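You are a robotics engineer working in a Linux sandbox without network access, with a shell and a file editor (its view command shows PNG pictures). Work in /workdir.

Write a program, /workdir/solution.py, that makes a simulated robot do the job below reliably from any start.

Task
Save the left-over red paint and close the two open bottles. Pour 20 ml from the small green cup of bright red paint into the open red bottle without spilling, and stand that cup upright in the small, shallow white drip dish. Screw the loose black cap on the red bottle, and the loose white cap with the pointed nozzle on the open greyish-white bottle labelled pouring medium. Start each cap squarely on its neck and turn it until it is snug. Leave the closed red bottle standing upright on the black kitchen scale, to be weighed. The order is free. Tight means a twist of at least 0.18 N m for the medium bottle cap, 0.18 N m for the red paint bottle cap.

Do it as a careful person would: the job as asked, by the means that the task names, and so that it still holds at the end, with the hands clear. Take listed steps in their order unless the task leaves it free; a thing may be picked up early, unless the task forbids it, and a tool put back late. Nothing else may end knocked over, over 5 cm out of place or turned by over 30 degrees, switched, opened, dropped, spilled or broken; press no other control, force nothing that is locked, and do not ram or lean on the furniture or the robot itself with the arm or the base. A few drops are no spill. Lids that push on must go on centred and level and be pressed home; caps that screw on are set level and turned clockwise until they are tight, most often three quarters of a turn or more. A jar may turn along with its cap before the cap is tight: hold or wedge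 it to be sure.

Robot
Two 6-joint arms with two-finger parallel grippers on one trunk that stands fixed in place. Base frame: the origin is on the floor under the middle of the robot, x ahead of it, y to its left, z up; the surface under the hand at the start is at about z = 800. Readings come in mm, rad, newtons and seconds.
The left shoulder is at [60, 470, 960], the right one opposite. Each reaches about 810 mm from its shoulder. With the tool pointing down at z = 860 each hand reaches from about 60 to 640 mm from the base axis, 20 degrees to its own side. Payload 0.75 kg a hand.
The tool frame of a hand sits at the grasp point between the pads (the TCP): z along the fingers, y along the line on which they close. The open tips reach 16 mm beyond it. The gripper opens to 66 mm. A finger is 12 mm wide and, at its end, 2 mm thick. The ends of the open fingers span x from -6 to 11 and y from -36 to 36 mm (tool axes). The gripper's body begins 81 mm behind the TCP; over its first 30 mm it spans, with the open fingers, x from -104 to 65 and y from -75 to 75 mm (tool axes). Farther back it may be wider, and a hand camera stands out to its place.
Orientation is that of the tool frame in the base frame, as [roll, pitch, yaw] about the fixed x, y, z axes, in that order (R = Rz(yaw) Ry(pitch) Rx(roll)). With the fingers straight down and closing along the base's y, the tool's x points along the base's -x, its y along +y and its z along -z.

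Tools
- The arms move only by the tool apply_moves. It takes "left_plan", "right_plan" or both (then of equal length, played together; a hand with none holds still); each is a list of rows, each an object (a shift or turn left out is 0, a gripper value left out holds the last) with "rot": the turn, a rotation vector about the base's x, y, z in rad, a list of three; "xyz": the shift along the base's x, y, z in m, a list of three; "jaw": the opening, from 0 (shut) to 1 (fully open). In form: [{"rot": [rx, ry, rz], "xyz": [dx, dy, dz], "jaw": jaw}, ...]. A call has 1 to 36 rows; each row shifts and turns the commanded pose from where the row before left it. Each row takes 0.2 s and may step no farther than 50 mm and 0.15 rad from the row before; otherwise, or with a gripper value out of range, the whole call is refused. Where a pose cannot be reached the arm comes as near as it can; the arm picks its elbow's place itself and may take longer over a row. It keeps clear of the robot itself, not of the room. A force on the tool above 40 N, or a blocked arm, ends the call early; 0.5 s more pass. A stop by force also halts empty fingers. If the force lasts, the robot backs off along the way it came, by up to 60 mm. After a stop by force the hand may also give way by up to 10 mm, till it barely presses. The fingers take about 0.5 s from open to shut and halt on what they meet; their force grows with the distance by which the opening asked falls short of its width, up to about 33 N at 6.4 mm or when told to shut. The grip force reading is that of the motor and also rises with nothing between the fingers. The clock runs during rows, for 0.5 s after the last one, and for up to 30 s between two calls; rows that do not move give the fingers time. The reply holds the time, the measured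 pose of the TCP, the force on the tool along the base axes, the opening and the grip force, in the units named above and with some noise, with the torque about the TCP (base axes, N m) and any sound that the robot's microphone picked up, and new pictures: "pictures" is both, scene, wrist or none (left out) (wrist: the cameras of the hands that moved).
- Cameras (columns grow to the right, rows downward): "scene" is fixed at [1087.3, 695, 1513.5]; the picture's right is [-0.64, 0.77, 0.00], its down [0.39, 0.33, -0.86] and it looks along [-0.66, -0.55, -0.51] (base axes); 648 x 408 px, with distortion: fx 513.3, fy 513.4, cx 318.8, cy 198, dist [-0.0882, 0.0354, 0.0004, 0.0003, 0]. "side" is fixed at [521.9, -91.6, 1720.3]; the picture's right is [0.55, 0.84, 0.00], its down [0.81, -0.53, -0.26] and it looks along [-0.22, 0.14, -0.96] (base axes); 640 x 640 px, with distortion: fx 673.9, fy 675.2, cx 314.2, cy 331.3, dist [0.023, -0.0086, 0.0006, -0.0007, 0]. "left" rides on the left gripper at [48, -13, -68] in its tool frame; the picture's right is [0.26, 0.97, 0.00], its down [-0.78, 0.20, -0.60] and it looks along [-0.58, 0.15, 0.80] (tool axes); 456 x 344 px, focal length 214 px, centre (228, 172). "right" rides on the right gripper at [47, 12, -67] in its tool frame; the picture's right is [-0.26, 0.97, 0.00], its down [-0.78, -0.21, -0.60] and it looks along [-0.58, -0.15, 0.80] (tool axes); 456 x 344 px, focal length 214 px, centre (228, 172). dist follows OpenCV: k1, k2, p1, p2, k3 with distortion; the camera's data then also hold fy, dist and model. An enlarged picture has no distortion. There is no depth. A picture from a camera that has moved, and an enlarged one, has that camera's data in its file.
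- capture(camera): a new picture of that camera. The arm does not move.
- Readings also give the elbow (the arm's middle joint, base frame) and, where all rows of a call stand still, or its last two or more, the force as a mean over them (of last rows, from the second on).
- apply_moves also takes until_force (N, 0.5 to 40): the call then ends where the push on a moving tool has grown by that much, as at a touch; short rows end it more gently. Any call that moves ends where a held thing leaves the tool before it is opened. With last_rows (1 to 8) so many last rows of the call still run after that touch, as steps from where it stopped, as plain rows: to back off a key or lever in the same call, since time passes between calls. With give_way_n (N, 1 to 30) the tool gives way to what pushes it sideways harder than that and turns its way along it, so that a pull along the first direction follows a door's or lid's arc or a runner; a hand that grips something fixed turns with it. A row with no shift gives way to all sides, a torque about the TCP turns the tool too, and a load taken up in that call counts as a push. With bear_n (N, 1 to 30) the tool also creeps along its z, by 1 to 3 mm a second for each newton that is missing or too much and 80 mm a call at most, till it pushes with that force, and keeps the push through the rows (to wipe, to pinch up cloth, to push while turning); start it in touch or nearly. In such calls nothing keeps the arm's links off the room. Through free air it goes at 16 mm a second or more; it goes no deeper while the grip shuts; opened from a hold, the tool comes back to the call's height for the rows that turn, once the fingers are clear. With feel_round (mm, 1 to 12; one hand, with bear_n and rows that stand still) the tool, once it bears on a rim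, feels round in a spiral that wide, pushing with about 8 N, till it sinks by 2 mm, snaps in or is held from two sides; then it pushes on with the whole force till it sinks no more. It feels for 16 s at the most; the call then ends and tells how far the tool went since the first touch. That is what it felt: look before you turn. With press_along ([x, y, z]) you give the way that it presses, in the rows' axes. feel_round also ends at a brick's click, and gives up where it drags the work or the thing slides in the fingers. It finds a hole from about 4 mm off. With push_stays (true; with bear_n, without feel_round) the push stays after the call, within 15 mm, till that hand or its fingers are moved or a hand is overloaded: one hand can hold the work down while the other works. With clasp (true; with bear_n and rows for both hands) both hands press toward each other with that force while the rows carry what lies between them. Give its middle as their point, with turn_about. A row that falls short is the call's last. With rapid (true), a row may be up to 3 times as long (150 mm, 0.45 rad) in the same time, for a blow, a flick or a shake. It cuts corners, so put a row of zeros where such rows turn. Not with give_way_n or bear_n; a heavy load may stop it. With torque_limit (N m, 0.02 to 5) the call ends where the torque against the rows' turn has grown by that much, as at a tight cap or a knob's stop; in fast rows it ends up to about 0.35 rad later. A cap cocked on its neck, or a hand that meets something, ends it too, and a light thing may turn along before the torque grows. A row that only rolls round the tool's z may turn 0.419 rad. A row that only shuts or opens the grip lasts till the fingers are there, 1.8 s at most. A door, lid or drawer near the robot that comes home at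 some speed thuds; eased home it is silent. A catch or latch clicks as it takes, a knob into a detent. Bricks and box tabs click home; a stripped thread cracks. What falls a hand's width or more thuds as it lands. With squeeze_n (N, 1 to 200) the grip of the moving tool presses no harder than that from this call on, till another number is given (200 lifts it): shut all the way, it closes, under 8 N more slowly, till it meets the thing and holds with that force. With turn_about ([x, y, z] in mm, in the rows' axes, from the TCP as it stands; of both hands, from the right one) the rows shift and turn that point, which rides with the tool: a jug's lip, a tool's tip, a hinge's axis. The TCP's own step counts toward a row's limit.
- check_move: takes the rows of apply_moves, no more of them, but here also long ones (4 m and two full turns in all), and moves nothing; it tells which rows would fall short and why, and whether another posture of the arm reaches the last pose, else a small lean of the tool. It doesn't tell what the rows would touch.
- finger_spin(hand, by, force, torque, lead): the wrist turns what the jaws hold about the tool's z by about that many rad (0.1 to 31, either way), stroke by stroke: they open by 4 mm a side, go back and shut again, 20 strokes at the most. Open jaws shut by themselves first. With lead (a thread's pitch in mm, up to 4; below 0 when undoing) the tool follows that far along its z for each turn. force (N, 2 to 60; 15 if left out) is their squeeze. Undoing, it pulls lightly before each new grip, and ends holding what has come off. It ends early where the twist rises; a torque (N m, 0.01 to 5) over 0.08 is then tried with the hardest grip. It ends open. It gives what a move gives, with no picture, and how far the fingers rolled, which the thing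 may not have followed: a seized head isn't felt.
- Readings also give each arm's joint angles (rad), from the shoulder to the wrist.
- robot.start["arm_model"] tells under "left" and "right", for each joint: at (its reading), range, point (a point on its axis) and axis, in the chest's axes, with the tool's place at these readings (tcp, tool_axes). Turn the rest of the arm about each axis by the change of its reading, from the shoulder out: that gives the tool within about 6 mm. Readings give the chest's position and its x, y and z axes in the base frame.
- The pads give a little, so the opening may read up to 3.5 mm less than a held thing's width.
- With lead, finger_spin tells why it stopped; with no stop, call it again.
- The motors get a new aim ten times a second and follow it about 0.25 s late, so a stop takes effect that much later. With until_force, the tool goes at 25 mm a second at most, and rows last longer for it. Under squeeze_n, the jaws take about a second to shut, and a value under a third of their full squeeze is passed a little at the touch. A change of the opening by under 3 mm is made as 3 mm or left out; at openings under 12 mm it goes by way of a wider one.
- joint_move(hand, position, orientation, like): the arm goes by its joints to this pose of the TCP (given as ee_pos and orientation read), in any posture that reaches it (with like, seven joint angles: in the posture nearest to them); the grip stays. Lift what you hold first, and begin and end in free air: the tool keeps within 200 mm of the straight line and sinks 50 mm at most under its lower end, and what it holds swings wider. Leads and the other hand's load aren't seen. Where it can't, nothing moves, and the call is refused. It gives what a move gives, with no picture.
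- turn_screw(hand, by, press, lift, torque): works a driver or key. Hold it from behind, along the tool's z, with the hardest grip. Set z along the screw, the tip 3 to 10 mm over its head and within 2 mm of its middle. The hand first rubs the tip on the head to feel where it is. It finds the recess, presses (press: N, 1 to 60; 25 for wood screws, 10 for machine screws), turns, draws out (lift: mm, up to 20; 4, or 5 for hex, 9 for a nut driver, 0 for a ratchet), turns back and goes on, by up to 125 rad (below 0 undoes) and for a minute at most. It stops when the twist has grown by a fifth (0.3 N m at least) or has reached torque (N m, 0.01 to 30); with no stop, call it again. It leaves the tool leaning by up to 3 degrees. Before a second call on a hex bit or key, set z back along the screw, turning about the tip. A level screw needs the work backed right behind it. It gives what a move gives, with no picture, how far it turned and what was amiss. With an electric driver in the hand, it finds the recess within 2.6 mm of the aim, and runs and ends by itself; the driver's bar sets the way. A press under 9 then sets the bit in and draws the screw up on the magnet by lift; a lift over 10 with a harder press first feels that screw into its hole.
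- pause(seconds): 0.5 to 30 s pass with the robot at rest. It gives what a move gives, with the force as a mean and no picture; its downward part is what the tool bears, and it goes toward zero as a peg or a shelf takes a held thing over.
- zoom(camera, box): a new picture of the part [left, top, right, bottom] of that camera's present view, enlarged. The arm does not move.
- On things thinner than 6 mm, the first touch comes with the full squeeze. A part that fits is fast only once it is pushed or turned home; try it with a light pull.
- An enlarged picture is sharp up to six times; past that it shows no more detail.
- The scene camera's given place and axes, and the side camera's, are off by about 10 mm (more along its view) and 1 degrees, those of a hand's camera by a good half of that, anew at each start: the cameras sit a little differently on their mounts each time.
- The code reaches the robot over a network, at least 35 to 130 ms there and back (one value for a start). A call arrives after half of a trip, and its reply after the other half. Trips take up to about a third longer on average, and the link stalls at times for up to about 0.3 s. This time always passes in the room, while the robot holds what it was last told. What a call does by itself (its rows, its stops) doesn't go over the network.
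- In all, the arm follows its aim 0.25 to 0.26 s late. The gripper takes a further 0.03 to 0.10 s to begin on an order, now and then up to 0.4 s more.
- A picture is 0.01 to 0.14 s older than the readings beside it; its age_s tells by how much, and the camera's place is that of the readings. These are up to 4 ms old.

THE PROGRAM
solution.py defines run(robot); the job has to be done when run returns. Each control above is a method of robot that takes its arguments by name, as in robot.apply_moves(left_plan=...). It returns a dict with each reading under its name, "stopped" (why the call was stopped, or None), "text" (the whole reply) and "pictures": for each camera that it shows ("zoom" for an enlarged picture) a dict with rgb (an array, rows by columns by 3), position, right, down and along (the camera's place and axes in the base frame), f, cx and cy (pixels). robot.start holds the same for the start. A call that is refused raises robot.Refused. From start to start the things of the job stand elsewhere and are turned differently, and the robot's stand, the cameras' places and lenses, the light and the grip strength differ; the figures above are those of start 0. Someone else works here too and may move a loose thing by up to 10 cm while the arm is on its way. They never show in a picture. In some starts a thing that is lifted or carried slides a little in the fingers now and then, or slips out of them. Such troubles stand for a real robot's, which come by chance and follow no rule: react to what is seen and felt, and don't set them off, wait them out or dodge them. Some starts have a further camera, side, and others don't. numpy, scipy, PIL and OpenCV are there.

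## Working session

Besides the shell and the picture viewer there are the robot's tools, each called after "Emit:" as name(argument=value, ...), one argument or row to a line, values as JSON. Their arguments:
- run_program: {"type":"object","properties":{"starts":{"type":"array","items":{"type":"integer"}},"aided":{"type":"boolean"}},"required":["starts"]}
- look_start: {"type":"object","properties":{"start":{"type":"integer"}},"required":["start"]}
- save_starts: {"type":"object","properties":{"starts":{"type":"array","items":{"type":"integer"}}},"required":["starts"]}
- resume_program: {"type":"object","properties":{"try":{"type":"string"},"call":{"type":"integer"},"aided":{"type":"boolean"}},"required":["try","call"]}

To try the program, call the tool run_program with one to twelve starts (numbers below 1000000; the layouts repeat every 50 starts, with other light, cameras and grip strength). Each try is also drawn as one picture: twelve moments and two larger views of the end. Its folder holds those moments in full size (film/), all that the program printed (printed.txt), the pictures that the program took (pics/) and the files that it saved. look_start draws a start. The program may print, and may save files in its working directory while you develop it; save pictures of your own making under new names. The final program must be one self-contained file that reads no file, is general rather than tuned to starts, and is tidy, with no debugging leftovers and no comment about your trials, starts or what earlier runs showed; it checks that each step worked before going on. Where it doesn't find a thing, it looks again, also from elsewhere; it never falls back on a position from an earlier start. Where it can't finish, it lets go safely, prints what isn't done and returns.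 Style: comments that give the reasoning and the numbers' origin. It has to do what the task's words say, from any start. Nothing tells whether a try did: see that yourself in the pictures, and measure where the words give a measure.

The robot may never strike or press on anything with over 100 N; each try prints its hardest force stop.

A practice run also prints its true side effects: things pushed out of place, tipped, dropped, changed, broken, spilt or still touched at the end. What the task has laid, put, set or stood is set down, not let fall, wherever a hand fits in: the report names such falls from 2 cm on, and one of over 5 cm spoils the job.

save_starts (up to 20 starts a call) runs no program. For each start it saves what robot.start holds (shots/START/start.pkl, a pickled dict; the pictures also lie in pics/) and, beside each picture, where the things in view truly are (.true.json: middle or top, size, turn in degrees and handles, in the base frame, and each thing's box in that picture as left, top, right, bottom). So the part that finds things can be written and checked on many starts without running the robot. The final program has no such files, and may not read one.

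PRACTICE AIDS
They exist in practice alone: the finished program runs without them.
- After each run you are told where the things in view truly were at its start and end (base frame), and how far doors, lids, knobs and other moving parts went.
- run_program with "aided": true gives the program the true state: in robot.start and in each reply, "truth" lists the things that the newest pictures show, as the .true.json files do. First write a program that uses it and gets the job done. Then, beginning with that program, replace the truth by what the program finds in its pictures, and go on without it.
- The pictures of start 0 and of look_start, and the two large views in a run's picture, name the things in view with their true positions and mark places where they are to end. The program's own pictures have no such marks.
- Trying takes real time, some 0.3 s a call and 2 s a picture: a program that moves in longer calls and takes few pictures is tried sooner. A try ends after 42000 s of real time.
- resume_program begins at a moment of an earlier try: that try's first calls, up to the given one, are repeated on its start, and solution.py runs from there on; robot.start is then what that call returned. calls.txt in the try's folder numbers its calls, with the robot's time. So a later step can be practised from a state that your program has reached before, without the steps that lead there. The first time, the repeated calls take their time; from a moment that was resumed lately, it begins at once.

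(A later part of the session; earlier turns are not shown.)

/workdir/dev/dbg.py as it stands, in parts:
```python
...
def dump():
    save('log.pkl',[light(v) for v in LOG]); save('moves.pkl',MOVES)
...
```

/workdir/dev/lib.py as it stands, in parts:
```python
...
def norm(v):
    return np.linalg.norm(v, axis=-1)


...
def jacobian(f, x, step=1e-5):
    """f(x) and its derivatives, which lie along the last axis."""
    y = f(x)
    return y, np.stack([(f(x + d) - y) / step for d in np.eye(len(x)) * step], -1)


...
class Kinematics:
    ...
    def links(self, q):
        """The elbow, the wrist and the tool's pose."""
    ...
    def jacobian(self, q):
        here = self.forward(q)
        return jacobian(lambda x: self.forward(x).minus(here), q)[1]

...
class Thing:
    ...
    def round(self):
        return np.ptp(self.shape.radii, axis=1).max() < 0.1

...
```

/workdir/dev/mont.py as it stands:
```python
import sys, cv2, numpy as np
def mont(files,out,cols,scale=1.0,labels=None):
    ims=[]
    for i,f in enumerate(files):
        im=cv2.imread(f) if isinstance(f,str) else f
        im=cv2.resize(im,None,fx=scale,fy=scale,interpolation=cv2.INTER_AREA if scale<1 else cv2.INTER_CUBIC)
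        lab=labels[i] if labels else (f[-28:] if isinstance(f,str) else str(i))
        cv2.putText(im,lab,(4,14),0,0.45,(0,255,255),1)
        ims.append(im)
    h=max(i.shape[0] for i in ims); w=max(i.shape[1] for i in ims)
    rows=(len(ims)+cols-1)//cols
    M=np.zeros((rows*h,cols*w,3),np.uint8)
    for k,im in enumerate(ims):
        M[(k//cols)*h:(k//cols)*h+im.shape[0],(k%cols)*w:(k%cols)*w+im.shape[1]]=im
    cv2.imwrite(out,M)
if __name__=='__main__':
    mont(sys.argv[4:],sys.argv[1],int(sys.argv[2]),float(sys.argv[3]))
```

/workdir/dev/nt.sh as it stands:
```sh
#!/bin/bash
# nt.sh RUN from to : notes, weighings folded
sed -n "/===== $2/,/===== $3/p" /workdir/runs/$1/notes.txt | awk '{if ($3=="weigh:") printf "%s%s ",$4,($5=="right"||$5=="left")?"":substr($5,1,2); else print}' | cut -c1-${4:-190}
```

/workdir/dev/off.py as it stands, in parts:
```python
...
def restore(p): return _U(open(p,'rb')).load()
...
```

```bash
cd /workdir; dev/nt.sh 044_start86 2 3 230 | head -70
```

```text
 241.2 #159 ===== 2 stand the cup in the dish
 245.2 #160   settle left [488. 168. 987.] [ 3.3 -1.5  1.1] -> [ 3.3 -1.5  1.1] 0.8deg n 0 F [-14.  12.  -6.]
 249.6 #162   settle left [640. 152. 987.] [0.7 0.3 4.7] -> [ 0.6 -0.   2.5] 0.6deg n 1 F [-28.  12.  -9.]
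 256.1 #166   settle left [675. 133. 861.] [-3.6 -0.8 -5.1] -> [-1.4 -1.  -2.2] 0.2deg n 3 F [-32.  17.  -0.]
 256.1 #166 carry:left  
 256.1 #168 refresh:left False 
 256.1 #170 measure_held:cup,left at [680.9 133.3 828.1] moved [ 0.1 -0.6  0.3] [-0.1 -0.3 -0.4] deg tilt 0.8 like 0.56 true-mine [-3.6 -0.4  1.1] tilt 1 
 256.1 #172 measure:dish,left at [677.9 132.4 800. ] moved [-0.1  0.4  0. ] [0. 0. 0.] deg tilt 0.0 like 0.44 true-mine [-2.9 -0.4  0.5] tilt 0 
 267.1 #179   settle left [678. 132. 817.] [1.2 1.9 1.9] -> [0.3 0.6 0.1] 0.6deg n 6 F [-25.  14.  -2.]
 268.4 #180 STOPPED the left arm was stopped in row 4 (left hand): the force on the tool passed its limit at 40 N (the readings are from after the stop); the commanded pose is now the measured one [675.83 134.01 854.66]
 268.4 #180 put:left,dish TROUBLE the left arm was stopped in row 4 (left hand): the force on the tool passed its limit at 40 N (the readings are from after the stop); the commanded pose is now the measured one
 270.9 #182 STOPPED the left arm was stopped in row 3 (left hand): the force on the tool passed its limit at 40 N (the readings are from after the stop); the commanded pose is now the measured one [680.71 131.92 877.59]
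 270.9 #182 carry:left TROUBLE the left arm was stopped in row 3 (left hand): the force on the tool passed its limit at 40 N (the readings are from after the stop); the commanded pose is now the measured one
 270.9 #182 put:left TROUBLE the left arm was stopped in row 3 (left hand): the force on the tool passed its limit at 40 N (the readings are from after the stop); the commanded pose is now the measured one
 272.4 #183 STOPPED the left arm was stopped in row 3 (left hand): the force on the tool passed its limit at 40 N (the readings are from after the stop); the commanded pose is now the measured one [677.57 129.17 900.43]
 272.4 #183 carry:left TROUBLE the left arm was stopped in row 3 (left hand): the force on the tool passed its limit at 40 N (the readings are from after the stop); the commanded pose is now the measured one
 272.4 #183 put:left TROUBLE the left arm was stopped in row 3 (left hand): the force on the tool passed its limit at 40 N (the readings are from after the stop); the commanded pose is now the measured one
 277.0 #185   settle left [526. 104. 900.] [-10.3  -1.4 -11.1] -> [-1.  -0.4 -2.6] 0.3deg n 1 F [ 18. -11.  -4.]
 281.3 #188   settle left [526. 104. 857.] [ 3.   1.4 -6.6] -> [ 0.3 -1.1  2.5] 0.3deg n 2 F [-16.  10.   0.]
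 281.3 #188 carry:left  
 281.3 #190 refresh:left False 
 281.3 #192 measure_held:cup,left at [528.1 102.5 818. ] moved [-1.4  1.1  0.6] [ 0.8  0.6 -1.3] deg tilt 0.9 like 0.51 true-mine [-3.3 -0.2  0.2] tilt 0 
 290.8 #198   settle left [529. 101. 813.] [ 3.7 -0.3  0.5] -> [ 0.1 -0.9  0.7] 0.4deg n 5 F [-4.  2.  4.]
 292.7 #199   settle left [529. 101. 805.] [-1.  -0.7 -0.9] -> [-1.  -0.7 -0.9] 0.4deg n 0 F [-9.  6.  5.]
 294.7 #202 measure_held:cup,left at [530.9 100.3 800. ] moved [ 0.6  0.3 -0.8] [-0.6 -1.4 -0.6] deg tilt 2.1 like 0.56 true-mine [-4.  -0.6  1.2] tilt 1 
 297.4 #203 jaws: left (66.0,) -> 66.0 F 0.0 
 307.0 #207 release:left  
 307.0 #207 put:left  
 307.0 #211 search:black cap True [806. 397. 800.]  
 307.0 #211 ===== 2 stand the cup in the dish
 309.6 #212 jaws: left (66.0,) -> 66.0 F 0.1 
 319.5 #217   settle left [496. 125. 892.] [  4.  -10.2  11.3] -> [1.  0.6 1.9] 0.6deg n 3 F [ 3. -2.  5.]
 319.5 #219 refresh:left False 
 319.5 #221 measure:cup,left at [531.  100.1 800. ] moved [ 0.1 -0.2  0. ] [ 0.   0.  -0.7] deg tilt 0.0 like 0.60 true-mine [-4.  -0.1  0.2] tilt 0 
 324.8 #224   settle left [503. 120. 879.] [ 0.8 -0.5  3.4] -> [ 0.2 -0.6 -1.1] 0.1deg n 2 F [-6.  4.  3.]
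 328.6 #226   settle left [528. 103. 835.] [1.1 0.9 1.7] -> [-0.   0.1  0.5] 0.5deg n 1 F [-11.   7.   2.]
 331.1 #227 jaws: left (0, 8) -> 47.8 F 7.4 
 333.2 #228   settle left [529. 103. 855.] [-0.  -1.6  1. ] -> [-0.  -1.6  1. ] 0.4deg n 0 F [-1. -1. -9.]
 333.2 #228 take:cup  
 333.2 #228 put:left,dish TROUBLE the cup can't be set down there as it is held
 334.3 #229   settle left [529. 104. 855.] [-0.2 -0.2  0.5] -> [-0.2 -0.2  0.5] 0.0deg n 0 F [-1. -0. -9.]
 335.3 #230   settle left [526. 103. 855.] [2.3 0.4 0.2] -> [2.3 0.4 0.2] 0.6deg n 0 F [ 18. -14.  -4.]
 335.3 #230 carry:left  
 335.3 #232 refresh:left False 
 335.3 #234 measure_held:cup,left at [527.5 102.1 820.1] moved [0.5 0.8 0.1] [-0.1 -0.4  2.1] deg tilt 0.5 like 0.56 true-mine [-4.3 -0.   0.1] tilt 0 
 342.3 #238   settle left [529. 101. 813.] [ 0.  -1.1  2.4] -> [-0.6  0.4  0.5] 0.4deg n 3 F [-7.  5.  2.]
 345.4 #240   settle left [529. 101. 805.] [-2.2  1.8 -2.9] -> [-1.3 -0.5 -0.3] 0.2deg n 1 F [ 4. -4.  5.]
 347.4 #243 measure_held:cup,left at [530.3 101.5 800.2] moved [ 0.2 -0.3  0.1] [-0.2 -0.2 -0.4] deg tilt 0.4 like 0.54 true-mine [-4.1 -0.6 -0. ] tilt 0 
 350.4 #244 jaws: left (66.0,) -> 65.8 F 0.1 
 360.1 #248 release:left  
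 360.1 #248 put:left  
 360.1 #252 ===== 2 stand the cup in the dish
 362.0 #253 jaws: left (66.0,) -> 65.8 F 0.2 
 370.7 #257   settle left [495. 126. 892.] [ 3.3 -1.6  1.9] -> [1.5 0.2 2.2] 0.7deg n 2 F [-13.  10.   1.]
 370.7 #259 refresh:left False 
 370.7 #261 measure:cup,left at [530.4 101.7 800. ] moved [0.1 0.2 0. ] [ 0.   0.  -1.7] deg tilt 0.0 like 0.60 true-mine [-4.4 -0.7  0.2] tilt 0 
 378.3 #266   settle left [503. 122. 879.] [-1.3  1.9 -1.1] -> [0.  0.  1.1] 0.5deg n 4 F [-12.   9.   0.]
 383.2 #269   settle left [527. 104. 835.] [ 0.8 -0.5 -1. ] -> [-0.3 -0.6 -0.3] 0.3deg n 2 F [-15.  13.   2.]
 385.8 #270 jaws: left (0, 8) -> 48.1 F 7.4 
 387.8 #271   settle left [528. 103. 856.] [-1.9  0.6 -1.1] -> [-1.9  0.6 -1.1] 0.7deg n 0 F [ -2.   2. -10.]
 387.8 #271 take:cup  
 388.8 #272   settle left [530. 103. 860.] [ 0.3 -0.1  0.2] -> [ 0.3 -0.1  0.2] 0.1deg n 0 F [ -3.   1. -11.]
 393.2 #274   settle left [676. 134. 860.] [ 1.1 -0.2  4.6] -> [-1.2 -0.3  0.5] 0.2deg n 1 F [-22.  10.  -0.]
 393.2 #274 carry:left  
 393.2 #276 refresh:left False 
 393.2 #278 measure_held:cup,left at [679.4 133.  822.4] moved [ 1.4  2.1 -0.1] [-0.9 -0.1 -0.8] deg tilt 0.9 like 0.56 true-mine [-3.4 -0.5  1.8] tilt 0 
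 393.2 #280 measure:dish,left at [675.4 133.8 800. ] moved [-2.5  1.3  0. ] [0. 0. 0.] deg tilt 0.0 like 0.41 true-mine [-2.4 -0.8  0.5] tilt 0 
 396.2 #281 STOPPED the left arm was stopped in row 3 (left hand): the force on the tool passed its limit at 40 N (the readings are from after the stop); the commanded pose is now the measured one [673.71 133.57 854.97]
 396.2 #281 put:left,dish TROUBLE the left arm was stopped in row 3 (left hand): the force on the tool passed its limit at 40 N (the readings are from after the stop); the commanded pose is now the measured one
 398.6 #283   settle left [674. 134. 856.] [-2.1  1.4 -8.1] -> [-0.5  0.6 -3.9] 0.1deg n 1 F [3. 0. 1.]
```

View /workdir/runs/044_start86/film.png

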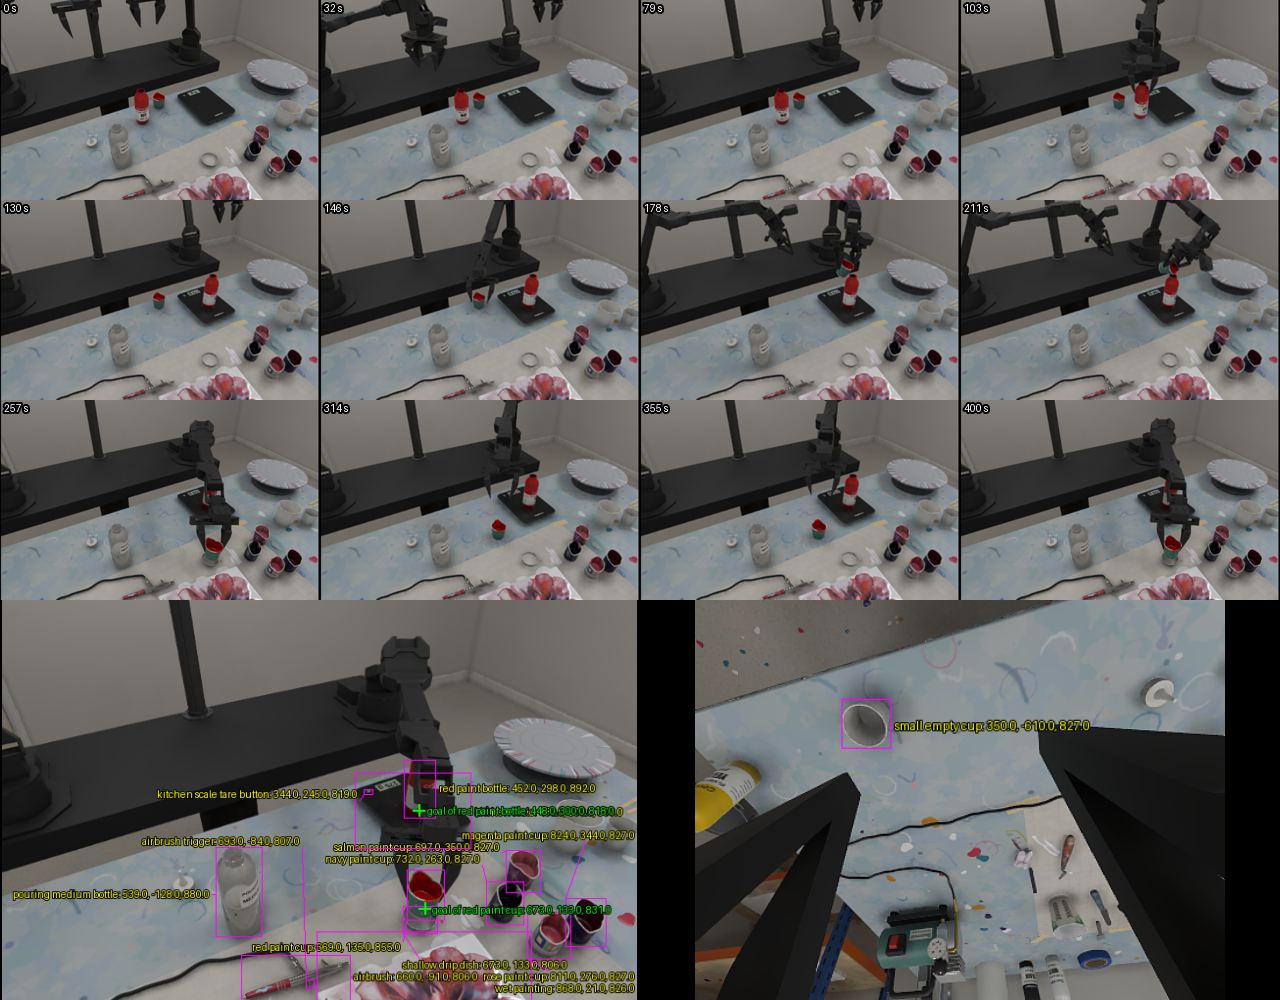

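```bash
cd /workdir/dev; cat > t32.py <<'E'
from off import *
import os
rows=[]
for r in sorted(glob.glob('/workdir/runs/0[234]*')):
    if not (os.path.exists(r+'/moves.pkl') and os.path.exists(r+'/state_1.pkl')): continue
    try: job,k,c=restore(r+'/state_1.pkl'); M=restore(r+'/moves.pkl')
    except Exception as e: continue
    for m in M:
        kin=job.arms[m['arm']].kin; q=m['q']; e,w,t=kin.links(q)
        J=kin.jacobian(q); J[:3]/=1000
        tau=J.T@np.r_[m['F'],m['T']]
        rows.append((os.path.basename(r),m['arm'],m['call'],kin.upper+kin.fore-norm(w-kin.shoulder),norm(np.array(m['F'])),q,tau,m['cmd']-q,m['stopped'],J,kin.upper,kin.fore))
pickle.dump(rows,open('/tmp/F.pkl','wb'))
print(rows[0][-2:])
S=np.array([r[3] for r in rows]); F=np.array([r[4] for r in rows])
for a,b in zip([0,10,15,20,25,30,40,50,60,80,100,150],[10,15,20,25,30,40,50,60,80,100,150,500]):
    k=(S>=a)&(S<b)
    if k.any(): print(a,b,k.sum(),np.percentile(F[k],[50,90,99,100]).round(0))
for r in rows:
    if r[4]>32 or r[8] and '40 N' in r[8]: print(r[0],r[1],r[2],'slack %.0f F %.0f'%(r[3],r[4]),'tau',r[6].round(2),'lag',(r[7]*1000).round(),'STOP' if r[8] else '')
import collections
D=collections.defaultdict(list)
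for r in rows: D[r[0],r[1]].append(r[6])
for k,v in D.items():
    v=np.array(v); print(k,np.percentile(v,2,0).round(1)[:5],np.percentile(v,98,0).round(1)[:5])
E
cat src/*.py > lib.py; python3 t32.py
```

```text
Traceback (most recent call last):
  File "/workdir/dev/t32.py", line 12, in <module>
    rows.append((os.path.basename(r),m['arm'],m['call'],kin.upper+kin.fore-norm(w-kin.shoulder),norm(np.array(m['F'])),q,tau,m['cmd']-q,m['stopped'],J,kin.upper,kin.fore))
                                                                                                                             ~^^^^^^^
KeyError: 'cmd'
```

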